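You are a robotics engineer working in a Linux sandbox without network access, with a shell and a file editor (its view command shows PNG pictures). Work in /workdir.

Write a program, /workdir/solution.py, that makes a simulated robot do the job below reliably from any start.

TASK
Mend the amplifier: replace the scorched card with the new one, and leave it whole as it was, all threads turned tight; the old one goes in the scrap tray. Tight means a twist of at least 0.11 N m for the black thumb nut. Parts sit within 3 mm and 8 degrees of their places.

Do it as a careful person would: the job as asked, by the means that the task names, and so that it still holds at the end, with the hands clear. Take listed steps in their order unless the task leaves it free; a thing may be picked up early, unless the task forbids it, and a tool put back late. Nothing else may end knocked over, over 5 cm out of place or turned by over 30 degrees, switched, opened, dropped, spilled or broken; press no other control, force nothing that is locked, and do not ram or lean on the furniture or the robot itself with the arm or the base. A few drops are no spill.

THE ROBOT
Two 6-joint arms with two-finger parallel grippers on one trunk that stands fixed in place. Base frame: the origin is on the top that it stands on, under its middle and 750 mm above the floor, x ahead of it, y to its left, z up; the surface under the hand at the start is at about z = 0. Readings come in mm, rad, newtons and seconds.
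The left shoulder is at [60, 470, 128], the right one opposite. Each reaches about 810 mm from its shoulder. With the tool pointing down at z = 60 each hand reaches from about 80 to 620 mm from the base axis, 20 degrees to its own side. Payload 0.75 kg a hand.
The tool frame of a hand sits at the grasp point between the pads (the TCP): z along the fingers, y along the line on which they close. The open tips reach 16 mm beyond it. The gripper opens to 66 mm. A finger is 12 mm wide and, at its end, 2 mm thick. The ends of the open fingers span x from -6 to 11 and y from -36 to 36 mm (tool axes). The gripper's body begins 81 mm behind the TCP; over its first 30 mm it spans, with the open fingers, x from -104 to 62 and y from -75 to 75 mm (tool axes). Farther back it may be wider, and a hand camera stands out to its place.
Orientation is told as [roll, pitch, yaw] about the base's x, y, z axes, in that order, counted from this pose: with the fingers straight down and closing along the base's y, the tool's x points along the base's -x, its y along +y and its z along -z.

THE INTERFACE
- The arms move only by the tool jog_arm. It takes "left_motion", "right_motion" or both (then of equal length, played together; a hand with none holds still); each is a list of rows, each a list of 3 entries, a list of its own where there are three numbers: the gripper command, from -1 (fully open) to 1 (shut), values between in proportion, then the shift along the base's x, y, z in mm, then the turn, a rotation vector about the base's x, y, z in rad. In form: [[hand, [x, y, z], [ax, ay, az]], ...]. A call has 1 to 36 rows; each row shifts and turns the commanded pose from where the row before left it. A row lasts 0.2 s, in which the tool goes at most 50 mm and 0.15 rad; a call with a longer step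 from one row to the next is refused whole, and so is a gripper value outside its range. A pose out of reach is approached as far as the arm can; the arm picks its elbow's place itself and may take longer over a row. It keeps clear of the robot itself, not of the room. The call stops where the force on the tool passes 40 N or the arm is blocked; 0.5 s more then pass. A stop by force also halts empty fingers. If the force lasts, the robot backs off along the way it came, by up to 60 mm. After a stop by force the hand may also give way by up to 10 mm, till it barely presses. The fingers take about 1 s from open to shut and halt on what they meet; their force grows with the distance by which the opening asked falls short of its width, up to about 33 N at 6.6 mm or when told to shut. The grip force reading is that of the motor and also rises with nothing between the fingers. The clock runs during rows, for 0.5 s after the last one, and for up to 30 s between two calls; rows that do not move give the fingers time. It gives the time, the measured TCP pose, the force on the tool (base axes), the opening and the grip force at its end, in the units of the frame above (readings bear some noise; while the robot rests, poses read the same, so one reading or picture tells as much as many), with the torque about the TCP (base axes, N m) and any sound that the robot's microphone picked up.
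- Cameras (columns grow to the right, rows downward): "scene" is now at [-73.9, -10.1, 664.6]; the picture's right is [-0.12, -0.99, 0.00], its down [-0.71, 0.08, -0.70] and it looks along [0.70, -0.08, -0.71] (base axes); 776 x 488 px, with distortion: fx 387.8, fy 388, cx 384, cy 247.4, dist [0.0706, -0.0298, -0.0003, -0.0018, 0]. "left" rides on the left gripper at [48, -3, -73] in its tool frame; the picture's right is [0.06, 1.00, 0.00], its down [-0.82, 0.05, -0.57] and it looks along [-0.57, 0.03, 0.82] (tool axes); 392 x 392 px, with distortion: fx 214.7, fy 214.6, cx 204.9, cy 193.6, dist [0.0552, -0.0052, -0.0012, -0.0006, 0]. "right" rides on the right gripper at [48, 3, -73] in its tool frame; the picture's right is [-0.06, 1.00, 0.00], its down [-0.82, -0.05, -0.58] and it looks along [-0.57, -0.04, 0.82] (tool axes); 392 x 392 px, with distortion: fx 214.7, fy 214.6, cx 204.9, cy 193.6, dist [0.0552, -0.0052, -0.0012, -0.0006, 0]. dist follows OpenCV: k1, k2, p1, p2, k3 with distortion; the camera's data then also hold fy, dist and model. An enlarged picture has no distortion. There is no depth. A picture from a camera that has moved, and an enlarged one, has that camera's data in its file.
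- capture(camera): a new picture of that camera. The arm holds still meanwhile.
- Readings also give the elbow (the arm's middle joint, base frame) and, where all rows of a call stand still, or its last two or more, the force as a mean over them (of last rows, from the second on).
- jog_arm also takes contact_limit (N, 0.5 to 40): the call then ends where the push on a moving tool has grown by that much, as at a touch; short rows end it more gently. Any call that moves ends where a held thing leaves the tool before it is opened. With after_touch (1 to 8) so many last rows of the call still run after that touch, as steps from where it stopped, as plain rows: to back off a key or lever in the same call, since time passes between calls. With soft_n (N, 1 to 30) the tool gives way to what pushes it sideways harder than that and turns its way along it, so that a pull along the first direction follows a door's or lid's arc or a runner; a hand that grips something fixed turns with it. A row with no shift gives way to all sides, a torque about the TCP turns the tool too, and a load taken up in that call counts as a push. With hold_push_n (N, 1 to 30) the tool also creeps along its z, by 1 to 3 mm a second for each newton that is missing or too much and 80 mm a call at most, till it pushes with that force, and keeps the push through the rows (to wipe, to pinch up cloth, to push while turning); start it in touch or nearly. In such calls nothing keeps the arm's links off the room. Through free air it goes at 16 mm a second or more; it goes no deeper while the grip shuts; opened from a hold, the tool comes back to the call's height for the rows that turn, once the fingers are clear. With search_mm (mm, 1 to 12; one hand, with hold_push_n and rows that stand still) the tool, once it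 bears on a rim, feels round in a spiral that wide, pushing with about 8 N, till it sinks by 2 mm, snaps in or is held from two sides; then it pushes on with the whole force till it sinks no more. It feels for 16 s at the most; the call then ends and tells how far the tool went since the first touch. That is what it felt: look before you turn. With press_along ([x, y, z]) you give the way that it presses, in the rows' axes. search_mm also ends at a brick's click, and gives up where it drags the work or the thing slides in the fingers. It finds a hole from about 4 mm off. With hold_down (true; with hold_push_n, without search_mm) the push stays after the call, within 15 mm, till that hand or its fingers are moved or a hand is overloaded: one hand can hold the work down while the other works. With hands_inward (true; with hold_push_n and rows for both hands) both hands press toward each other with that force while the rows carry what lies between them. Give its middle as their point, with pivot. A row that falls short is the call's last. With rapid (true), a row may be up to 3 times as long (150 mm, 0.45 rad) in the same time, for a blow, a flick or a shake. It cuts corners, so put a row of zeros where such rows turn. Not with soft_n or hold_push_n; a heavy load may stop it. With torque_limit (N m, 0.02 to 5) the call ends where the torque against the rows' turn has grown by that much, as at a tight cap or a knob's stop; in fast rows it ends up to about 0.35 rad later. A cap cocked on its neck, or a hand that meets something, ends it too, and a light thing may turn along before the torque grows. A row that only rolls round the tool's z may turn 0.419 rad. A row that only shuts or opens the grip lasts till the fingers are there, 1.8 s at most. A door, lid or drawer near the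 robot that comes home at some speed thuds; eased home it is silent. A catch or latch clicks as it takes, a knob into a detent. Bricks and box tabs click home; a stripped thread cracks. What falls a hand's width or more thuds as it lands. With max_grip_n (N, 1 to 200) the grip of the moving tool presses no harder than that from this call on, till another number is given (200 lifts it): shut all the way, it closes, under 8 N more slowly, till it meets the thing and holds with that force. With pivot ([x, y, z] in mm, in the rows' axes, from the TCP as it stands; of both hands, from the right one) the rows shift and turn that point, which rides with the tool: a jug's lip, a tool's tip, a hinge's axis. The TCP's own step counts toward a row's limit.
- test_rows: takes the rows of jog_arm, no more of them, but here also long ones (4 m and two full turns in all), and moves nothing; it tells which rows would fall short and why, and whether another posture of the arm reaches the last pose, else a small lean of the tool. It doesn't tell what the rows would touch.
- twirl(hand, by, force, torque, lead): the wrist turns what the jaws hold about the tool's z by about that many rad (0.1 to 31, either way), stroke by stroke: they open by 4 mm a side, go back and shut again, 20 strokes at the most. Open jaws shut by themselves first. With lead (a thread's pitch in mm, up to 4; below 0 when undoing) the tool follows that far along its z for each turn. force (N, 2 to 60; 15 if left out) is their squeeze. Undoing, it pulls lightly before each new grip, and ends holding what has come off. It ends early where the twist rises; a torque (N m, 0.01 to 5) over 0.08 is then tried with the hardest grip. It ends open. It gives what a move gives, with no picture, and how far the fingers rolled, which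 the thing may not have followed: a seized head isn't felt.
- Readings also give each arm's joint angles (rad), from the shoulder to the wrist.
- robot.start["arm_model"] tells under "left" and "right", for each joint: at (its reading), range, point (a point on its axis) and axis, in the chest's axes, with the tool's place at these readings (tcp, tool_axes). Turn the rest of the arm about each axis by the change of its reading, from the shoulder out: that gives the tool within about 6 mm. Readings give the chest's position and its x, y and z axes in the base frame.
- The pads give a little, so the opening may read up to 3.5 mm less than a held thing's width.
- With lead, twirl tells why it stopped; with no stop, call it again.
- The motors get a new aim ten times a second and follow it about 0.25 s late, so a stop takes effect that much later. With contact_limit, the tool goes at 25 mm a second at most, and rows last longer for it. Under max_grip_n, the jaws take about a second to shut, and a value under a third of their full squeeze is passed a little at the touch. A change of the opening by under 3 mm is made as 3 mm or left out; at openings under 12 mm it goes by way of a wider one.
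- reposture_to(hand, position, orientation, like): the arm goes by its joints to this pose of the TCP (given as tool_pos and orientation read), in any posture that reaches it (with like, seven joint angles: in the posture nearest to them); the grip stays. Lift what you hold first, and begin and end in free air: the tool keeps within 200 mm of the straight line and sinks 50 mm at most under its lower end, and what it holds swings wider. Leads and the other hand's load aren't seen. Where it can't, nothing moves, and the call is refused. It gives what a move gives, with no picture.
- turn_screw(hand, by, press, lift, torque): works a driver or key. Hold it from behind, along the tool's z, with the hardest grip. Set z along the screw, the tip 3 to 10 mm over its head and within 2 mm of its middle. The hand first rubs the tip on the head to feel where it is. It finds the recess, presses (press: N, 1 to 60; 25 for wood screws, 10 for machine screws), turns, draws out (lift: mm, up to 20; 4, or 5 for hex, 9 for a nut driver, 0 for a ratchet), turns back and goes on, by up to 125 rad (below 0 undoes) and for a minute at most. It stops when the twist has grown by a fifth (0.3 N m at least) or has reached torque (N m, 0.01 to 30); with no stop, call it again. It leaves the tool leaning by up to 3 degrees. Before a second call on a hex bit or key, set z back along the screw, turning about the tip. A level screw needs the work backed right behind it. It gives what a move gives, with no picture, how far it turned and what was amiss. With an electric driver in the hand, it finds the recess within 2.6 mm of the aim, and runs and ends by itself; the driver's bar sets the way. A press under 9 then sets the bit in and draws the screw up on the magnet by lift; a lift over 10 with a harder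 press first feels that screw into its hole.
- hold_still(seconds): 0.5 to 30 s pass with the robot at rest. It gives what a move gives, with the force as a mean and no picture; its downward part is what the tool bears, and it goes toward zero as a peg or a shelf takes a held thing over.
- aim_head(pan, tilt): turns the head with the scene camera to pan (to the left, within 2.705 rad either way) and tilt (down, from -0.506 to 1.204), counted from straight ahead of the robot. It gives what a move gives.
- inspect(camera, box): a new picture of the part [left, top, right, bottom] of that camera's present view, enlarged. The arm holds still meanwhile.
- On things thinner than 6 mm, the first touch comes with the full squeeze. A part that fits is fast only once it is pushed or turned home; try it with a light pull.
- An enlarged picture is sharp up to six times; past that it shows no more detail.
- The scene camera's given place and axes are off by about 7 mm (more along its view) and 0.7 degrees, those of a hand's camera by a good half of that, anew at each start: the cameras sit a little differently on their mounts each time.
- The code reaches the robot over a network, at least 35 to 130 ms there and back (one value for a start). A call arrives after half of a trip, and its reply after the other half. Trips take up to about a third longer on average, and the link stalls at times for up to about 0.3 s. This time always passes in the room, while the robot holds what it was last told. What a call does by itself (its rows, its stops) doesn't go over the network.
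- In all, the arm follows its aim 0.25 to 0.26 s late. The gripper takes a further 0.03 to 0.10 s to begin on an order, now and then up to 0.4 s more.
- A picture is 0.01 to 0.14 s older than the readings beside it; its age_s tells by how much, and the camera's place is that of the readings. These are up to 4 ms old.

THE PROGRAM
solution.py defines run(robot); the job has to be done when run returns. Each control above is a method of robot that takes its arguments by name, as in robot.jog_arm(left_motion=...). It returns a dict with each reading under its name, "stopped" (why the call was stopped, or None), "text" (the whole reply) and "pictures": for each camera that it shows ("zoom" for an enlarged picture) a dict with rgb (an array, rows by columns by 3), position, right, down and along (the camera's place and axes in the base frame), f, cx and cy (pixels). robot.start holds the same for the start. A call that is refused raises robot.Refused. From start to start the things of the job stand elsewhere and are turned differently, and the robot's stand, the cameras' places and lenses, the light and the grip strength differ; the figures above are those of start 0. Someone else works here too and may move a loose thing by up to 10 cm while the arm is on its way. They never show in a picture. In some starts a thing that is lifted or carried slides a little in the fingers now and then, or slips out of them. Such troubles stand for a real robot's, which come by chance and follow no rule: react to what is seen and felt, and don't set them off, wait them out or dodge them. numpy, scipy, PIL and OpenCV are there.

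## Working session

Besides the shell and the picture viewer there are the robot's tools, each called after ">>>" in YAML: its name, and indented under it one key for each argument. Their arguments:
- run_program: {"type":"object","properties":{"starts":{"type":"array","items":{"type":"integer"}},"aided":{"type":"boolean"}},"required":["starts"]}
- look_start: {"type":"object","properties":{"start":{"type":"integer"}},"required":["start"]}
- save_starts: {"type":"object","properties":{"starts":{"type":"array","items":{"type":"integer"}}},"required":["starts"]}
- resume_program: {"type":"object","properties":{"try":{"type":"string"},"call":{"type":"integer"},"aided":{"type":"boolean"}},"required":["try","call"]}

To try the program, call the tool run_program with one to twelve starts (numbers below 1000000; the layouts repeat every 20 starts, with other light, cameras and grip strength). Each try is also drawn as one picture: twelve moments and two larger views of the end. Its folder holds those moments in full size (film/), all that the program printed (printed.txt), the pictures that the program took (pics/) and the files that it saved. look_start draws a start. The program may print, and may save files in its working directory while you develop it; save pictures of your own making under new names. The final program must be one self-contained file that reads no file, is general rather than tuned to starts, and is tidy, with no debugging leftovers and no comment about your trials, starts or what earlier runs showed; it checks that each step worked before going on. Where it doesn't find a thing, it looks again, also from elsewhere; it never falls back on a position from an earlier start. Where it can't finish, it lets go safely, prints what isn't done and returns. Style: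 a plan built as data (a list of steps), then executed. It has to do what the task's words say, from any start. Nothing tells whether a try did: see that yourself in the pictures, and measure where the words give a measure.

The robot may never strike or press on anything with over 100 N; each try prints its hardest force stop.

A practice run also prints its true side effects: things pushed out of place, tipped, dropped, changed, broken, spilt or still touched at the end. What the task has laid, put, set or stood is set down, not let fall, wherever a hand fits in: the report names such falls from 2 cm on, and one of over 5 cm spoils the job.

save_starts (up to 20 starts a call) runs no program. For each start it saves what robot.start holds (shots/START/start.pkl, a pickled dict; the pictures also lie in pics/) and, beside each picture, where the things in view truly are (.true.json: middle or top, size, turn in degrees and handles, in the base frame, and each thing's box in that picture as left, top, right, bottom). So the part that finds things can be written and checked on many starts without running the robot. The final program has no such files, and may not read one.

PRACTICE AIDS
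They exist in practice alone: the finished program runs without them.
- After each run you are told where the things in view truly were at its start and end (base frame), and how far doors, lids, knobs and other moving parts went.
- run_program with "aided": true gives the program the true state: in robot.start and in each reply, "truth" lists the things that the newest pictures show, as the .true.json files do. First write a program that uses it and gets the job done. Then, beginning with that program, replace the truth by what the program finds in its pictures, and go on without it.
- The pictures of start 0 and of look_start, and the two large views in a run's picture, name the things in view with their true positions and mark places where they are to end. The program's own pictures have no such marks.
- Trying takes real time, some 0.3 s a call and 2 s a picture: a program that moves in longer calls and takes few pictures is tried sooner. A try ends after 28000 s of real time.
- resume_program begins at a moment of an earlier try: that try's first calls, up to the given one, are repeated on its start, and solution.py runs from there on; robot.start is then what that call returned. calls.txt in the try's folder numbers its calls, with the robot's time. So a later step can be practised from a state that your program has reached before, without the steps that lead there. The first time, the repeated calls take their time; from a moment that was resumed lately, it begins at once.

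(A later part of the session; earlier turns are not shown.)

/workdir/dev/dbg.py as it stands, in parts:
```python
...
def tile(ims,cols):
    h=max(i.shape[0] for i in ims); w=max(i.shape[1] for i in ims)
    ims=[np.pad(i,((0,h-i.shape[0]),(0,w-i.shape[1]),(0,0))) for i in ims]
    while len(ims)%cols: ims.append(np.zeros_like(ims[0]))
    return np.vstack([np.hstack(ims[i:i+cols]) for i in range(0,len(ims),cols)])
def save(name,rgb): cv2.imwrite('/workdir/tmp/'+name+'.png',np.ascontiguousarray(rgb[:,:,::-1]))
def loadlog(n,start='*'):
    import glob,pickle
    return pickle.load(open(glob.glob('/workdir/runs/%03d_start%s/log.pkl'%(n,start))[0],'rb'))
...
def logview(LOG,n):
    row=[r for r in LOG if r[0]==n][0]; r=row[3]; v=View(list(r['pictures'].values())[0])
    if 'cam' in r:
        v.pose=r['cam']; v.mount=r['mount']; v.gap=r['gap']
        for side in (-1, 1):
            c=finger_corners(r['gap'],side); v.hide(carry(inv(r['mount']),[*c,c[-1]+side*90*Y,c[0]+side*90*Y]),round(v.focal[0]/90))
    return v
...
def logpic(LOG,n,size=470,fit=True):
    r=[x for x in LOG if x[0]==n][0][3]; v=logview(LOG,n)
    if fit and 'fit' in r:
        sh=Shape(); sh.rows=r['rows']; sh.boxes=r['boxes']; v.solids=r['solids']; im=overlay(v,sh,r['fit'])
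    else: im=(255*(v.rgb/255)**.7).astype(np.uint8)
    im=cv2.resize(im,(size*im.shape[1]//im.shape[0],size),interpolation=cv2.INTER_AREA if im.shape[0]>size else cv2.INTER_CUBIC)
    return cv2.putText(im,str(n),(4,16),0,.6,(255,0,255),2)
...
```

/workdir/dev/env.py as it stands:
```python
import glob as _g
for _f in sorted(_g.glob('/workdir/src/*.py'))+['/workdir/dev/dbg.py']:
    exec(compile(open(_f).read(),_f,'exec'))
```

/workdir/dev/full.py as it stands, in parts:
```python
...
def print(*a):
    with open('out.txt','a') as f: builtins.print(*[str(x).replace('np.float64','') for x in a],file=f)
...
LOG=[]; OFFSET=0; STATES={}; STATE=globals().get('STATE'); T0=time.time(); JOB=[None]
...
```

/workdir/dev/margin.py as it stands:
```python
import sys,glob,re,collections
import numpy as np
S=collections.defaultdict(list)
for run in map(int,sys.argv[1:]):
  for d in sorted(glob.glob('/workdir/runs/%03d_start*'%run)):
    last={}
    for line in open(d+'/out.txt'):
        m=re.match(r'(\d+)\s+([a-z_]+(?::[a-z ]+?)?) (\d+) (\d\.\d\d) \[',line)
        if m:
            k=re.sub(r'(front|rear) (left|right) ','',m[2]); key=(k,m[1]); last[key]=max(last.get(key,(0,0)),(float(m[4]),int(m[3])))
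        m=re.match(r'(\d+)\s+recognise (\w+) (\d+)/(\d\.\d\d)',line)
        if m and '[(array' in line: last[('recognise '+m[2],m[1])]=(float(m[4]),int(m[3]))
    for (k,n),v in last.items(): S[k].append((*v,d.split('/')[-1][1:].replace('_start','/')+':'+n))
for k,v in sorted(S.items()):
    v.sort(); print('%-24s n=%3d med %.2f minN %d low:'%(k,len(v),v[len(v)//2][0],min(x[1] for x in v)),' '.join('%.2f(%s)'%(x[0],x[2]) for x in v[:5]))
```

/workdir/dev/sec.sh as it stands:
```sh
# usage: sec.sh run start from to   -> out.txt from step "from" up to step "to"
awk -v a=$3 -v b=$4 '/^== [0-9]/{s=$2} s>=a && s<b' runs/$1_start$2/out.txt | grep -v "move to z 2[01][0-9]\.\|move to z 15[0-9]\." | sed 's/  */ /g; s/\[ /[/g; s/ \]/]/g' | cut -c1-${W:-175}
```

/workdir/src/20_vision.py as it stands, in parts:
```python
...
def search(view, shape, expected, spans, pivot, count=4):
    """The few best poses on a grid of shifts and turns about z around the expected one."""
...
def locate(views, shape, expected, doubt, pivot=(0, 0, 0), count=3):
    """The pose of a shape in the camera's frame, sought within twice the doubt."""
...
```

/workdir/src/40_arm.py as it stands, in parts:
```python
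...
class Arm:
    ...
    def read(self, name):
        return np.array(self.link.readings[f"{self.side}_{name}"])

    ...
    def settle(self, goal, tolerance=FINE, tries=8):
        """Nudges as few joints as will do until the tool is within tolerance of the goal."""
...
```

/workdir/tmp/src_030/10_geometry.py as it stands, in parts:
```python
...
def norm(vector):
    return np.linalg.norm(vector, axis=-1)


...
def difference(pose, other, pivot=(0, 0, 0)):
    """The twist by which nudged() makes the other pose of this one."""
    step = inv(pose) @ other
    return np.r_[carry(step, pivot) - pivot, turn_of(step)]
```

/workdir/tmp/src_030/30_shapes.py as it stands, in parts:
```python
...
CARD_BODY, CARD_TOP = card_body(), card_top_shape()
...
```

```bash
cd /workdir; W=200 bash dev/sec.sh 036 109 15 16 | head -60; python3 dev/margin.py 36 | cut -c1-200
```

```text
== 15 plug in the new card | call 188 t 448 real 1122
191 recognise striped 237/0.84 237/0.84 119/0.37 77/0.27 77/0.24 [(array([338.3, 200.4, 4.4]), -63)] [1] near [358.5 157.4 4.] 1
193 recognise striped 236/0.84 236/0.84 236/0.84 38/0.42 63/0.23 [(array([333.8, 199.4, 3.1]), -63)] [1] near [338.3 200.4 4.4] 1
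195 pick_up:lying card 240 0.93 [1.3 0.7 1.1 0.2 0.2 0.]
195 pick_up:lying card 139 0.62 [-2.7 -0.7 1.1 -0.3 1.6 0.]
195 pick_up:lying card 178 0.56 [1.3 -0.7 -1. -0. -0.1 0.]
195 pick_up:lying card 96 0.36 [-4.7 0.2 -2.1 1.5 -8.9 0.5]
197 pick_up:lying card 222 0.90 [-0. -0.1 -0.1 0.1 0. 0.2]
197 pick_up:lying card 124 0.58 [-1.3 0.1 0. -0. 1.6 0.1]
197 pick_up:lying card 167 0.59 [-0. 0.1 0.2 -0.1 0.1 -0.1]
197 pick_up:lying card 95 0.41 [-1.1 -0.1 0.1 0.1 0.9 -0.1]
198 settle 1.7 l [335.4 197.3 32.3] q6 0.37 gap 52.0 F [2.2 -0.9 3.8]
199 grip l [335.9 197.1 32.1] q6 0.36 gap 30.8 F [2.9 -0.8 0.4] est [335. 198.6 4.1] true [341. 196. 14.] y-153 t90
200 move to z 58.1 l [336.9 197.4 57.5] q6 0.36 gap 30.8 F [0.5 1.9 -5.9] est [336.1 199. 29.5] true [343. 197. 40.] y-153 t90
201 gauge:lying card 173 0.89 [-0.2 -0.3 -0. 0.1 -0.5 -0.]
201 gauge:lying card 105 0.56 [-1.3 0.3 -0.2 -0.1 -0.5 0.]
201 gauge:lying card 104 0.55 [-0. 0.3 0.1 -0.2 0.3 0.2]
201 gauge:lying card 75 0.45 [0.3 -0.1 0.6 -0.7 6.2 -0.3]
203 gauge:lying card 170 0.87 [-0.1 0. -0.1 0. -0.4 -0.]
203 gauge:lying card 103 0.55 [-1.6 -0. -0.8 -0.1 -5.8 0.1]
203 gauge:lying card 90 0.49 [0.9 -0.1 0.5 0.2 -2.5 -0.1]
203 gauge:lying card 76 0.46 [0.4 0.2 0.5 -0.6 6.6 -0.3]
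205 hand_over:new card 36 0.20 [3.1 -5.7 9.2 -0.9 -0.2 -0.4]
Trouble while trying to plug in the new card: the new card isn't seen where it should be
214 relocate 442 0.81 [-1.5 0.5 -0.1 0.1 -0.8 -0.4]
214 relocate 442 0.81 [-0.8 -0.1 -0.1 0.1 -0.8 0.]
217 move to z 29.1 l [296.5 167.5 32.4] q6 -0.83 gap 30.8 F [0.1 0.8 15.3] est [294.1 167.4 4.3] true [304. 170. 14.] y-91 t90
220 put_aside:lying card 221 0.89 [0.1 0.2 -0.1 0.2 -0.7 0.]
220 put_aside:lying card 130 0.59 [-1.5 -0.2 -0. -0.3 2.1 0.1]
220 put_aside:lying card 166 0.56 [0.4 -0.2 0.3 0.1 0.9 0.1]
220 put_aside:lying card 95 0.38 [-1.8 -0.5 -0.2 2.4 -1.3 0.5]
222 recognise striped 178/0.76 178/0.76 178/0.76 81/0.30 30/0.14 [(array([293.9, 169.8, 3.1]), -1)] [2] near [294.1 167.4 4.3] 1
224 pick_up:lying card 182 0.79 [0.2 -1.6 2. 0.4 -2.2 0.4]
224 pick_up:lying card 111 0.43 [-0.2 1.6 1.9 -0.4 1.8 0.3]
224 pick_up:lying card 155 0.58 [0.8 0.9 -2.4 2.4 1.8 0.]
224 pick_up:lying card 101 0.32 [-3.2 -0.8 -2.4 -2.6 -2.8 -0.]
226 pick_up:lying card 181 0.84 [-0. -0.1 -0.1 0.1 -0.1 -0.]
226 pick_up:lying card 103 0.42 [0. 0.1 -0.2 -0.2 -0.2 -0.1]
226 pick_up:lying card 159 0.69 [0. 0.1 0.1 0.2 -0. 0.]
226 pick_up:lying card 86 0.31 [-2.4 0.6 -0.3 -2.6 -0.5 0.4]
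228 settle 1.4 l [293.1 167.4 32.] q6 2.28 gap 51.8 F [1. 0.1 -3.4]
229 grip l [293.3 168.1 31.9] q6 2.28 gap 30.8 F [-3.8 3.6 0.8] est [294.9 168.2 4.9] true [305. 171. 14.] y-92 t90
230 move to z 57.8 l [293.9 167.2 57.3] q6 2.28 gap 30.8 F [-0.7 0. -6.3] est [295.5 167.3 30.3] true [305. 170. 40.] y-92 t90
231 gauge:lying card 154 0.81 [0.3 0.3 -0.5 0.2 0.2 -0.4]
231 gauge:lying card 85 0.44 [-0.2 -0.3 -0.6 -0.3 -0.7 -0.5]
231 gauge:lying card 126 0.75 [0.3 -0.4 0.4 0.3 -0.2 0.4]
231 gauge:lying card 51 0.28 [2.3 1.2 -0.1 -3.1 1.7 0.7]
233 gauge:lying card 158 0.83 [-0. -0. -0. -0. 0.1 0.]
233 gauge:lying card 103 0.53 [0. 0. -0.1 0. 0.4 -0.1]
233 gauge:lying card 128 0.76 [-0. -0.1 -0. 0.2 -0.1 0.]
233 gauge:lying card 78 0.41 [-0.7 0.7 -0.6 -2.4 -1.1 0.4]
235 hand_over:new card 32 0.18 [2.9 -6.5 9. -0.9 -0.3 1.6]
Trouble while trying to plug in the new card: the new card isn't seen where it should be
244 relocate 440 0.81 [-1. -0. 0. 0.1 -0.8 0.]
244 relocate 440 0.81 [-0.8 -0.1 0. 0.1 -0.8 -0.]
247 move to z 28.4 l [292.4 167.1 31.9] q6 2.27 gap 30.8 F [-0.1 -0.7 12.6] est [294.5 167. 4.4] true [304. 170. 14.] y-91 t90
250 put_aside:lying card 186 0.85 [-0. 0.5 -0.3 1.1 0.5 0.1]
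250 put_aside:lying card 102 0.41 [-0.1 -0.5 -0.2 -0.9 -0.2 0.]
250 put_aside:lying card 162 0.63 [-0.2 -0.8 0.2 1.3 -0.6 -0.1]
250 put_aside:lying card 94 0.31 [-2.4 1.4 -0.2 -3.4 -0.7 0.1]
calibrate                n= 24 med 0.92 minN 93 low: 0.87(36/112:8) 0.87(36/118:8) 0.87(36/106:8) 0.88(36/105:8) 0.89(36/106:14)
fix                      n=525 med 0.80 minN 101 low: 0.55(36/105:252) 0.58(36/106:261) 0.59(36/105:250) 0.60(36/107:155) 0.60(36/101:266)
gauge:bar                n= 22 med 0.81 minN 75 low: 0.73(36/118:234) 0.76(36/106:246) 0.76(36/114:249) 0.77(36/108:246) 0.77(36/118:239)
gauge:lid                n= 22 med 0.92 minN 99 low: 0.88(36/106:274) 0.89(36/105:263) 0.90(36/108:275) 0.90(36/108:273) 0.90(36/105:265)
gauge:lying card         n= 38 med 0.85 minN 142 low: 0.75(36/114:195) 0.78(36/105:193) 0.81(36/109:260) 0.81(36/114:197) 0.81(36/109:231)
gauge:new card           n= 22 med 0.74 minN 97 low: 0.61(36/106:205) 0.64(36/105:204) 0.65(36/114:208) 0.68(36/115:206) 0.69(36/108:209)
gauge:nut                n= 88 med 0.79 minN 20 low: 0.55(36/101:480) 0.58(36/101:475) 0.60(36/114:461) 0.63(36/113:296) 0.64(36/101:413)
hand_over:new card       n= 30 med 0.83 minN 30 low: 0.17(36/109:409) 0.17(36/109:264) 0.18(36/109:235) 0.18(36/109:322) 0.19(36/109:351)
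looks_seated:bar         n= 11 med 0.74 minN 91 low: 0.70(36/106:256) 0.73(36/111:246) 0.73(36/114:260) 0.74(36/108:257) 0.74(36/115:244)
looks_seated:lid         n= 11 med 0.91 minN 138 low: 0.90(36/101:290) 0.90(36/108:283) 0.91(36/114:290) 0.91(36/118:279) 0.91(36/107:305)
looks_seated:new card    n= 11 med 0.77 minN 129 low: 0.71(36/114:231) 0.72(36/106:229) 0.77(36/105:220) 0.77(36/113:226) 0.77(36/108:230)
looks_seated:nut         n= 42 med 0.69 minN 28 low: 0.59(36/105:322) 0.59(36/115:319) 0.59(36/118:328) 0.62(36/106:338) 0.62(36/112:329)
pick_up:bar              n= 22 med 0.87 minN 108 low: 0.84(36/118:229) 0.85(36/118:227) 0.85(36/115:229) 0.85(36/111:230) 0.85(36/107:242)
pick_up:lid              n= 22 med 0.94 minN 124 low: 0.91(36/101:273) 0.92(36/112:264) 0.92(36/108:269) 0.92(36/105:257) 0.92(36/108:267)
pick_up:lying card       n= 38 med 0.83 minN 172 low: 0.75(36/115:188) 0.75(36/115:186) 0.76(36/109:254) 0.77(36/109:370) 0.77(36/109:283)
pick_up:nut              n= 89 med 0.74 minN 0 low: 0.00(36/106:404) 0.00(36/112:440) 0.00(36/115:323) 0.66(36/113:333) 0.69(36/101:465)
put_aside:bar            n= 12 med 0.88 minN 106 low: 0.81(36/107:149) 0.85(36/115:141) 0.85(36/118:138) 0.86(36/111:141) 0.86(36/112:140)
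put_aside:lid            n= 12 med 0.94 minN 146 low: 0.91(36/108:129) 0.93(36/105:124) 0.93(36/101:126) 0.93(36/111:127) 0.94(36/112:125)
put_aside:lying card     n=  7 med 0.85 minN 183 low: 0.84(36/109:279) 0.85(36/109:308) 0.85(36/109:250) 0.85(36/109:395) 0.86(36/109:337)
put_aside:nut            n= 48 med 0.75 minN 33 low: 0.68(36/112:64) 0.69(36/106:62) 0.71(36/105:40) 0.71(36/105:63) 0.71(36/114:64)
recognise blue           n= 24 med 0.93 minN 308 low: 0.87(36/112:5) 0.89(36/107:5) 0.89(36/115:5) 0.89(36/118:5) 0.89(36/106:5)
recognise dark           n= 73 med 0.83 minN 16 low: 0.42(36/108:586) 0.43(36/108:585) 0.43(36/108:595) 0.50(36/108:540) 0.50(36/108:580)
recognise red            n= 24 med 0.94 minN 72 low: 0.79(36/109:180) 0.79(36/115:167) 0.79(36/113:166) 0.80(36/105:168) 0.80(36/114:171)
recognise striped        n= 32 med 0.76 minN 144 low: 0.54(36/115:180) 0.62(36/115:182) 0.64(36/106:186) 0.64(36/113:181) 0.65(36/105:183)
recognise yellow         n= 11 med 0.89 minN 112 low: 0.85(36/106:232) 0.85(36/107:240) 0.86(36/111:226) 0.86(36/101:238) 0.87(36/114:234)
relocate                 n= 28 med 0.87 minN 385 low: 0.80(36/108:442) 0.80(36/108:477) 0.80(36/109:389) 0.80(36/109:418) 0.81(36/108:460)
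scrap:scrap tray         n= 12 med 0.97 minN 62 low: 0.96(36/109:182) 0.96(36/107:186) 0.97(36/118:170) 0.97(36/101:180) 0.97(36/111:174)
```

```bash
cd /workdir; for s in 106 112 115; do grep -B3 -A1 "pick_up:.*nut 0 0.00" runs/036_start$s/out.txt | sed 's/  */ /g' | cut -c1-170; done; python3 - <<'E'
exec(open('/workdir/dev/env.py').read())
ims=[]
st,L=loadlog(36,109); ims+=[logpic(L,205,400),logpic(L,235,400)]
st,L=loadlog(36,105); n=[r[0] for r in L if r[3].get('who','').startswith('hand_over')][0]; ims+=[logpic(L,n,400)]
for s,n in ((106,404),(112,440),(115,323)):
    st,L=loadlog(36,s); ims+=[logpic(L,n,400)]
save('a',tile(ims,3))
E
```

```text
399 looks_seated:rear left nut 33 0.69 [-0.1 -0.4 0.2 0. -0. -0. ]
== 22 start the front right nut | call 399 t 822 real 2225
402 recognise dark 41/0.86 41/0.86 41/0.86 41/0.86 7/0.15 [(array([ 231.9, -193. , 3.3]), 1)] [1] near [ 230. -191.7 4.7] 1
404 pick_up:front right nut 0 0.00 [-0. 0. 0. -0. -0. -0.]
Trouble while trying to start the front right nut: the front right nut isn't seen where it should be
436 looks_seated:front right nut 36 0.76 [-0.1 0.2 -0.1 -0. 0. -0. ]
== 24 start the rear right nut | call 436 t 941 real 2532
438 recognise dark 42/0.89 42/0.89 42/0.89 7/0.15 4/0.10 [(array([ 226.9, -272.7, 4.4]), 0)] [1] near [ 224.7 -270.8 3.3] 1
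440 pick_up:rear right nut 0 0.00 [0. 0. 0. 0. 0. 0.]
Trouble while trying to start the rear right nut: the rear right nut isn't seen where it should be
319 looks_seated:front left nut 28 0.59 [ 1.1 -1.1 -0.8 0. -0. -0. ]
== 20 start the rear left nut | call 319 t 688 real 1792
321 recognise dark 30/0.63 30/0.63 5/0.12 4/0.09 3/0.08 [(array([219.5, 301.7, 4.6]), 1)] [1] near [219.5 304.1 2.5] 1
323 pick_up:rear left nut 0 0.00 [ 0. -0. -0. 0. 0. 0.]
Trouble while trying to start the rear left nut: the rear left nut isn't seen where it should be
```

View /workdir/tmp/a.png

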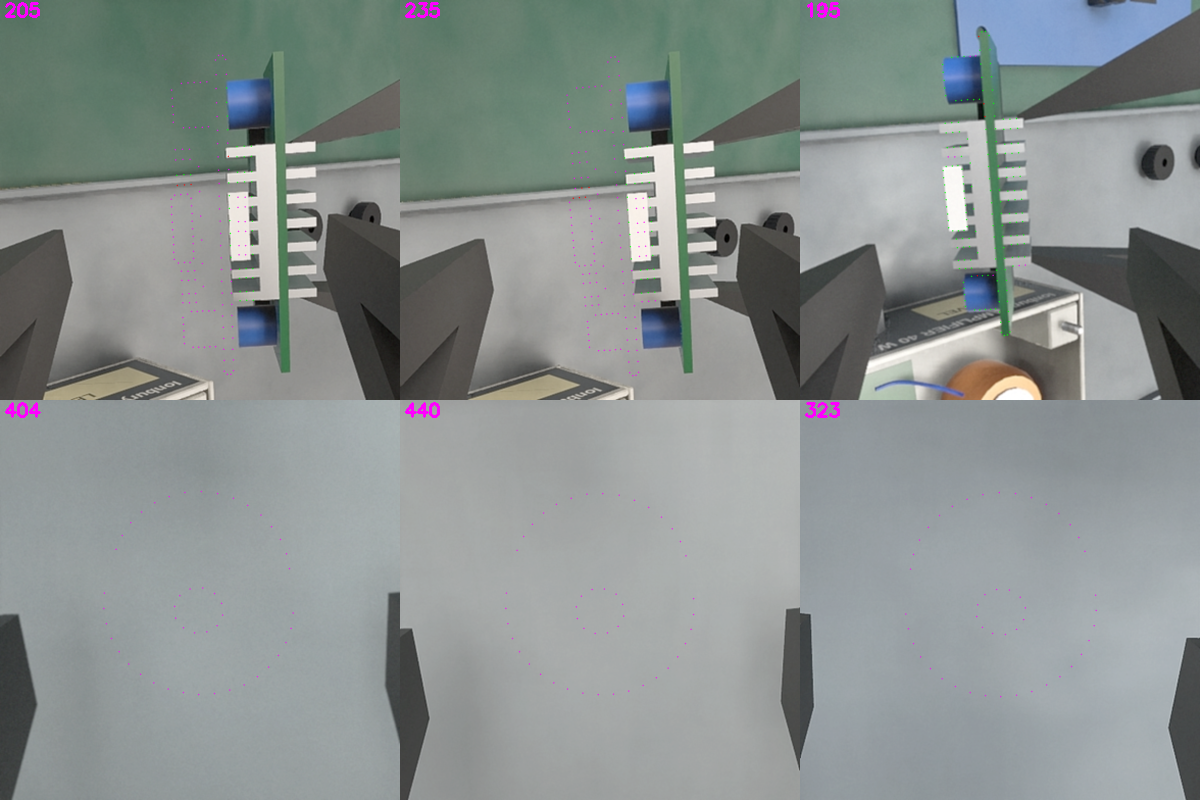

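```bash
cd /workdir; python3 - <<'E'
import glob,re,numpy as np
np.set_printoptions(precision=1,suppress=True,linewidth=200)
D=[]
for f in sorted(glob.glob('runs/0[23]*/out.txt')):
    L=open(f).read().split('\n')
    for i,l in enumerate(L):
        if 'hand_over:new card' in l and 'hand_over' not in L[i-1]:
            m=re.search(r'card (\d+) ([\d.]+) \[(.*)\]',l); D.append((f.split('/')[1],float(m[2]),np.array(m[3].split(),float))); break
for d in D:
    if abs(d[2][:3]).max()>7 or d[1]<.6: print(d)
A=np.array([d[2] for d in D if d[1]>.5]); print(len(A),A.mean(0),A.std(0))
E
cat > dev/thr3.py <<'E'
import glob,re,sys,numpy as np
np.set_printoptions(precision=1,suppress=True,linewidth=200)
def vec(s): return np.array(s.split(),float)
R=[]
for f in sorted(sum([glob.glob('/workdir/runs/%s*/out.txt'%p) for p in sys.argv[1:]],[])):
    step='';cur=None
    for l in open(f):
        if l.startswith('== '): step=l
        if 'start the' not in step and not ('tighten' in step): continue
        m=re.search(r'(settle|move to z|push|rub).* est \[(.*?)\] true ?(?:\[(.*?)\] y(-?\d+) t(\d+))?',l)
        if not m: continue
        e=vec(m[2])
        if m[1]=='settle' and e[2]>70: cur=dict(run=f.split('/')[3],step=step[3:26],a=e,seq=[],t0=m[3]); R.append(cur)
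        elif cur is not None and cur['step']==step[3:26] and e[2]>60: cur['seq'].append((m[1][:4],e,m[3],m[5]))
n=0;lat=[]
for r in R:
    if not r['seq']: continue
    d=np.linalg.norm(r['seq'][0][1][:2]-r['a'][:2]); lat.append(d); n+=1
    if len(r['seq'])>1 or d>2:
        print(r['run'],r['step'],'t0',r['t0'],' | '.join('%s d%s h%.1f %s t%s'%(k,(e-r['a'])[:2],e[2]-66,t and vec(t),ti) for k,e,t,ti in r['seq'] if k!='push'))
print(n,np.percentile(lat,[50,75,90,95,99,100]))
E
python3 dev/thr3.py 025 027 029 036 | sed 's/  */ /g; s/\[ /[/g; s/ \]/]/g'| cut -c1-220
```

```text
('023_start15', 0.4, array([-2.4,  0.7,  0.7, -0.3,  2. ,  0.9]))
('024_start0', 0.84, array([ 1.3,  0.5, 10.2,  0.5, -0.2, -0.3]))
('024_start14', 0.84, array([-7.5,  3.1,  8.3,  0.3, -0.1,  0. ]))
('025_start38', 0.8, array([-7.7, -0.9, -3.5, -0.7, -0.8,  0.8]))
('028_start52', 0.59, array([-10.3,   9.6,   0.6,   1.2,   0.3,  -3. ]))
('028_start55', 0.8, array([-4.8,  7.8, -2.8, -0.5,  0.9,  0.6]))
('029_start43', 0.18, array([ 1.7, -0. , -4.7,  1.1, -0.1,  1.4]))
('029_start49', 0.79, array([11.9,  5.4,  4.8,  0.8, -4. ,  0.4]))
('029_start58', 0.81, array([-7.5,  0.3, -3.2, -1.6, -0.8,  0.5]))
('036_start109', 0.2, array([ 3.1, -5.7,  9.2, -0.9, -0.2, -0.4]))
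('036_start114', 0.79, array([-8.1,  1.7,  0.8,  0.4, -0.9,  1.1]))
60 [-1.4  0.2  1.5  0.6 -0.4  0.5] [3.9 2.8 2.8 1.1 1.2 1.1]
025_start21 22 start the front righ t0 289. -11. 83. move d[0. 0.5] h6.9 [289. -11. 80.] t0 | rub d[-0.2 0.] h4.5 [288. -11. 78.] t0
025_start22 24 start the rear right t0 391. -6. 85. move d[2.6 -0.2] h8.8 [394. -6. 82.] t1 | rub d[1.8 -0.4] h7.8 [393. -6. 81.] t1 | move d[0.6 -1.9] h6.1 [391. -7. 79.] t2
025_start22 24 start the rear right t0 392. -6. 82. move d[0.6 0.5] h7.9 [393. -5. 81.] t2 | rub d[-1.7 -0.8] h9.1 [391. -7. 82.] t1 | move d[-1.9 -1.3] h7.5 [390. -8. 80.] t0
025_start22 24 start the rear right t0 390. -6. 82. move d[0.5 0.6] h7.9 [391. -5. 81.] t1 | rub d[-0.9 1.7] h10.0 [389. -4. 83.] t2 | move d[-1.4 -0.5] h7.8 [389. -7. 81.] t0
025_start22 24 start the rear right t0 391. -4. 82. move d[0.4 0.5] h8.0 [392. -4. 81.] t1 | rub d[0.6 -0.1] h7.9 [392. -4. 81.] t1 | move d[-2.1 -1.1] h8.5 [389. -5. 81.] t1
025_start22 24 start the rear right t0 392. -7. 82. move d[0. -0.1] h7.9 [392. -7. 81.] t1 | rub d[-2.9 -2.4] h4.9 [388. -10. 78.] t0
025_start25 22 start the front righ t0 289. -59. 83. move d[-0.1 -0.6] h7.4 [289. -60. 80.] t1 | rub d[-0.5 -1.2] h5.0 [288. -60. 78.] t0
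025_start25 24 start the rear right t0 390. -59. 82. move d[0.8 1.5] h8.0 [391. -57. 81.] t1 | rub d[0.1 -0.5] h4.6 [390. -59. 78.] t0
025_start29 18 start the front left t0 287. 50. 83. move d[-1. -0.6] h7.5 [286. 50. 81.] t0 | rub d[0.8 0.6] h4.4 [288. 51. 78.] t0
025_start29 20 start the rear left t0 389. 50. 81. move d[0.5 0.2] h5.6 [390. 51. 78.] t0 | rub d[0.4 0.2] h5.2 [390. 51. 78.] t0
025_start32 18 start the front left t0 289. 101. 80. move d[-0.5 -0.3] h7.3 [288. 101. 78.] t0 | rub d[-0.5 -0.3] h7.0 [289. 101. 78.] t0 | move d[-0.1 -0.9] h10.9 [289. 100. 82.] t0
025_start32 20 start the rear left t0 391. 100. 82. move d[0.4 -0.7] h7.3 [391. 100. 80.] t1 | rub d[-0.2 -0.2] h4.3 [391. 101. 78.] t0
025_start33 22 start the front righ t0 288. -64. 82. move d[-0.4 2.4] h5.0 [287. -62. 78.] t0
025_start33 24 start the rear right t0 391. -64. 81. move d[-0.3 0.1] h7.2 [390. -63. 80.] t1 | rub d[-0.3 0.] h4.8 [389. -63. 78.] t0
025_start36 18 start the front left t0 290. 99. 82. move d[0.1 -0.1] h7.6 [290. 99. 81.] t1 | rub d[-0.7 0.9] h4.6 [289. 100. 78.] t0
025_start36 20 start the rear left t0 392. 98. 82. move d[0.6 -0.5] h8.3 [392. 98. 81.] t0 | rub d[-1.2 0.9] h4.9 [391. 100. 78.] t0
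025_start36 24 start the rear right t0 393. -63. 82. move d[-0.2 0.7] h7.3 [392. -62. 80.] t1 | rub d[-1.1 0.4] h4.0 [391. -62. 78.] t0
025_start37 18 start the front left t0 289. 99. 83. move d[-0.1 -1.8] h6.9 [289. 97. 80.] t2 | rub d[-1. -1.1] h4.0 [289. 99. 78.] t0
025_start37 22 start the front righ t0 289. -60. 83. move d[0.3 1.6] h8.0 [289. -59. 81.] t1 | rub d[-0.1 -0.7] h4.2 [288. -62. 78.] t0
025_start38 20 start the rear left t0 387. 100. 82. move d[0.7 -1.1] h8.2 [388. 99. 81.] t1 | rub d[0.1 0.5] h4.7 [388. 102. 78.] t0
025_start38 24 start the rear right t0 387. -64. 81. move d[1.2 1.8] h4.8 [388. -62. 78.] t0
025_start39 24 start the rear right t0 391. -62. 81. move d[0.6 0.7] h7.4 [391. -61. 80.] t1 | rub d[0. 0.2] h4.3 [391. -62. 78.] t0
029_start46 20 start the rear left t0 389. 102. 78. move d[0.2 0.] h10.0 [389. 102. 78.] t0 | rub d[-0.1 -0.2] h9.5 [389. 102. 78.] t0 | move d[-1.4 1.1] h9.3 [388. 104. 78.] t0
029_start46 24 start the rear right t0 390. -57. 84. move d[0.5 1.1] h7.5 [390. -56. 81.] t1 | rub d[0.5 -0.2] h4.3 [390. -58. 78.] t0
029_start49 18 start the front left t0 289. 50. 83. move d[-0.5 -1.8] h7.9 [289. 48. 81.] t0 | rub d[-1.1 0.] h4.5 [289. 51. 78.] t0
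029_start49 20 start the rear left t0 391. 49. 82. move d[0.6 -1.1] h8.4 [392. 48. 81.] t1 | rub d[-0.7 1.4] h5.0 [391. 51. 78.] t0
029_start52 24 start the rear right t0 390. -57. 82. move d[0.5 0.6] h6.6 [390. -57. 80.] t1 | move d[-1. 0.8] h66.4 [389. -56. 140.] t2
029_start53 18 start the front left t0 290. 100. 82. move d[0.9 -1.7] h8.2 [291. 98. 81.] t0 | rub d[1.5 -4.3] h8.3 [291. 96. 81.] t0 | move d[-1.1 -0.7] h10.0 [289. 99. 84.] t2
029_start53 18 start the front left t0 292. 100. 82. move d[0.6 -1.] h8.3 [292. 99. 81.] t1 | rub d[-2.4 1.5] h4.7 [289. 101. 78.] t0
029_start53 22 start the front righ t0 295. -78. 83. move d[0.1 0.6] h6.9 [295. -77. 80.] t0 | rub d[0.6 0.7] h4.7 [294. -77. 78.] t0
029_start59 20 start the rear left t0 392. 99. 82. move d[-0.4 0.4] h6.8 [392. 100. 80.] t0 | rub d[-1.3 0.7] h4.2 [391. 101. 78.] t0
029_start59 22 start the front righ t0 288. -60. 82. move d[0.6 0.9] h7.2 [289. -59. 80.] t1 | rub d[0.9 0.4] h4.5 [287. -60. 78.] t0
036_start101 18 start the front left t0 287. 149. 82. move d[-0.1 -0.2] h5.6 [288. 150. 79.] t3 | rub d[-0.1 -0.7] h4.2 [288. 150. 78.] t0
036_start105 20 start the rear left t0 390. 100. 82. move d[0.7 -0.9] h7.0 [391. 99. 80.] t0 | rub d[0.1 -0.9] h4.7 [391. 100. 78.] t0
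036_start106 18 start the front left t0 290. 100. 82. move d[-0.3 -0.3] h7.7 [289. 100. 80.] t1 | rub d[-1.2 0.] h4.9 [289. 101. 78.] t0
036_start106 20 start the rear left t0 391. 100. 83. move d[0.1 -0.6] h7.7 [392. 100. 80.] t0 | rub d[-0.3 0.2] h5.1 [391. 101. 78.] t0
036_start106 24 start the rear right t0 389. -60. 83. move d[0.9 1.5] h8.2 [390. -59. 81.] t1 | rub d[0.7 -0.6] h4.7 [389. -61. 78.] t0
036_start108 18 start the front left t0 291. 100. 80. move d[-0.8 0.2] h7.2 [290. 101. 78.] t0 | rub d[-0.9 0.2] h6.8 [290. 101. 78.] t0
036_start108 22 start the front righ t0 290. -60. 83. move d[2. 1.2] h7.3 [292. -59. 81.] t2 | rub d[5. 1.6] h5.5 [294. -59. 80.] t15
036_start111 22 start the front righ t0 290. -59. 82. move d[1.5 0.6] h7.9 [292. -59. 81.] t0 | rub d[3.2 2.7] h7.6 [293. -57. 81.] t1 | move d[-0.1 1.1] h9.9 [290. -58. 84.] t1
036_start111 22 start the front righ t0 292. -59. 83. move d[0.5 0.9] h7.7 [292. -58. 81.] t0 | rub d[-0.1 -0.6] h6.1 [291. -59. 80.] t8
036_start111 24 start the rear right t0 394. -57. 83. move d[0.1 0.] h6.6 [394. -57. 80.] t0 | rub d[0.6 -0.6] h4.4 [394. -57. 78.] t0
036_start112 18 start the front left t0 290. 99. 81. move d[0.2 0.] h7.3 [290. 100. 80.] t1 | rub d[-0.7 0.4] h4.9 [289. 101. 78.] t0
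036_start113 22 start the front righ t0 289. -60. 82. move d[0.9 0.6] h7.5 [289. -59. 80.] t3 | rub d[0.8 -0.2] h5.3 [288. -60. 78.] t0
036_start114 22 start the front righ t0 288. -9. 82. move d[0.6 0.2] h7.1 [288. -9. 80.] t1 | rub d[0.4 -0.8] h4.5 [287. -10. 78.] t0
036_start115 24 start the rear right t0 387. -57. 81. move d[0.3 0.1] h9.1 [388. -57. 80.] t1 | rub d[1. -0.6] h7.1 [389. -58. 78.] t0 | move d[0.8 1.4] h14.7 [389. -56. 85.] t0
036_start118 18 start the front left t0 291. 100. 83. move d[0.4 0.] h7.8 [291. 100. 81.] t0 | rub d[-1.6 0.4] h4.6 [290. 101. 78.] t0
036_start118 20 start the rear left t0 393. 98. 82. move d[0.4 -0.9] h8.1 [393. 97. 81.] t0 | rub d[-0.3 1.5] h4.4 [392. 100. 78.] t0
036_start118 22 start the front righ t0 289. -61. 82. move d[0.4 0.6] h6.9 [289. -61. 80.] t1 | rub d[0.1 0.6] h4.3 [289. -61. 78.] t0
113 [0.8 1.2 1.6 1.9 2.4 2.6]
```

```bash
cd /workdir; cat > dev/thr4.py <<'E'
exec(open('/workdir/dev/env.py').read())
import glob,re,sys
np.set_printoptions(precision=1,suppress=True,linewidth=200)
def vec(s): return np.array(s.split(),float)
out=[]
for d in sorted(sum([glob.glob('/workdir/runs/%s*'%p) for p in sys.argv[1:]],[])):
    try: st,LOG=pickle.load(open(d+'/log.pkl','rb'))
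    except Exception: continue
    by={r[0]:r for r in LOG}; step=''
    for l in open(d+'/out.txt'):
        if l.startswith('== '): step=l
        if 'start the' not in step: continue
        m=re.match(r'(\d+)\s+settle.*? ([lr]) \[.* est \[(.*?)\]',l)
        if not m or vec(m[3])[2]<70: continue
        n=int(m[1]); side={'l':'left','r':'right'}[m[2]]; p0=np.array(by[n][4][side+'_tool_pos']); h0=vec(m[3])[2]-66
        for k in range(n+1,n+6):
            if k in by and by[k][1]=='jog_arm' and by[k][4][side+'_joint angles'][6]*by[n][4][side+'_joint angles'][6]<0:
                p1=np.array(by[k-1][4][side+'_tool_pos']); p=np.array(by[k][4][side+'_tool_pos'])
                T=[t for t in by[k][3].get('truth',[]) if 'nut' in t['name']]; T=sorted(T,key=lambda t:norm(np.array(t['centre'])-p))[:1]
                out.append((d.split('/')[-1],step[3:26],(p1-p0)[:2],h0+p1[2]-p0[2],(p-p0)[:2],h0+p[2]-p0[2],by[k][4][side+'_finger_gap'],[(t['centre'][2],t['tilt']) for t in T])); break
ok=[o for o in out if o[7] and o[7][0][0]<=78 and o[7][0][1]<2]
print(len(ok),'on thread: lateral before',np.percentile([norm(o[2]) for o in ok],[50,90,100]),'after',np.percentile([norm(o[4]) for o in ok],[50,90,97,100]),'h after',np.percentile([o[5] for o in ok],[0,10,50,90,97,100]))
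for o in out:
    if not any(o is k for k in ok) or o[5]>5 or norm(o[4])>3.3: print(o[0],o[1],'pre',o[2],'%.1f'%o[3],'post',o[4],'%.1f'%o[5],o[6],o[7])
E
python3 dev/thr4.py 025 027 029 036 | sed 's/  */ /g; s/\[ /[/g; s/ \]/]/g'
```

```text
105 on thread: lateral before [0.8 1.4 3.7] after [1. 2.4 2.9 3.6] h after [2.7 3.4 4. 4.6 5.6 8.3]
025_start22 24 start the rear right pre [1.7 -0.4] 7.8 post [1.4 -3.1] 7.5 20.4 [(81.0, 1)]
025_start22 24 start the rear right pre [-1.7 -0.8] 9.1 post [-0.3 -0.7] 8.8 20.4 [(81.0, 0)]
025_start22 24 start the rear right pre [-1.1 1.3] 10.0 post [-0.6 1.1] 10.2 20.4 [(83.0, 1)]
025_start22 24 start the rear right pre [0.4 -0.5] 7.9 post [0.4 -0.2] 10.0 20.4 [(83.0, 1)]
025_start32 18 start the front left pre [-0.4 -0.2] 7.0 post [-2.3 -0.4] 5.9 20.4 [(77.0, 0)]
029_start46 20 start the rear left pre [-0.1 -0.1] 9.5 post [-1.5 -1.] 8.3 20.4 [(77.0, 0)]
029_start46 20 start the rear left pre [1.6 -0.4] 5.3 post [-0.1 -1.2] 5.2 20.4 [(77.0, 0)]
029_start53 18 start the front left pre [1.3 -3.8] 8.3 post [-6.3 -3.4] 7.4 20.5 [(81.0, 2)]
029_start53 18 start the front left pre [-2.2 1.4] 4.7 post [-3.4 1.1] 3.5 20.5 [(77.0, 0)]
036_start108 18 start the front left pre [-0.8 0.5] 6.8 post [-2.1 0.2] 5.6 20.4 [(77.0, 0)]
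036_start108 22 start the front righ pre [4.9 1.4] 5.5 post [-4. 1.6] 5.1 20.4 [(81.0, 5)]
036_start111 22 start the front righ pre [2.9 2.5] 7.6 post [3.6 -2.6] 7.5 20.5 [(81.0, 1)]
036_start115 24 start the rear right pre [0.9 -0.7] 7.1 post [0.9 -0.6] 6.5 20.3 [(77.0, 0)]
```

```bash
cd /workdir; cat > dev/ho.py <<'E'
exec(open('/workdir/dev/env.py').read())
import glob,sys,time
from multiprocessing import Pool
np.set_printoptions(precision=1,suppress=True,linewidth=200)
def one(d):
    try: st,L=pickle.load(open(d+'/log.pkl','rb'))
    except Exception: return []
    out=[]
    for r in L:
        x=r[3]
        if x.get('who','').startswith('hand_over') and x['doubt'][0]==5:
            v=logview(L,r[0]); v.solids=x['solids']; res=[]
            for a,u in ((5,4),(10,8)):
                t=time.time(); f=locate([v],CARD_TOP,x['expected'],(a,a,u,.04,.04,.04),(0,0,38)); res.append((f,time.time()-t))
            out.append((d.split('/')[-1],r[0],res[0][0].share,res[1][0].share,difference(x['expected'],res[1][0].pose,(0,0,38))[:3],norm(difference(res[0][0].pose,res[1][0].pose,(0,0,38))[:3]),res[1][1]))
    return out[:2]
if __name__=='__main__':
    R=sum(Pool(4).map(one,sorted(sum([glob.glob('/workdir/runs/%s*'%p) for p in ('024','025','028','029','036')],[]))),[])
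    for r in R:
        if r[5]>1 or r[3]<.7: print(r[0],r[1],'%.2f %.2f'%r[2:4],r[4],'%.1f'%r[5])
    print(len(R),'time',np.mean([r[6] for r in R]))
E
python3 dev/ho.py
```

```text
028_start52 34 0.59 0.83 [-10.   14.6   0.7] 5.0
028_start52 79 0.61 0.81 [  7.4 -13.6   1.1] 5.0
029_start43 445 0.18 0.18 [ 1.7 -0.  -4.9] 0.2
029_start43 475 0.20 0.21 [ 0.9 -0.4 -9.8] 0.7
036_start109 205 0.20 0.84 [15.1 -5.7  9.4] 12.0
036_start109 235 0.18 0.82 [15.  -6.2  9.5] 12.1
59 time 0.328093456009687
```

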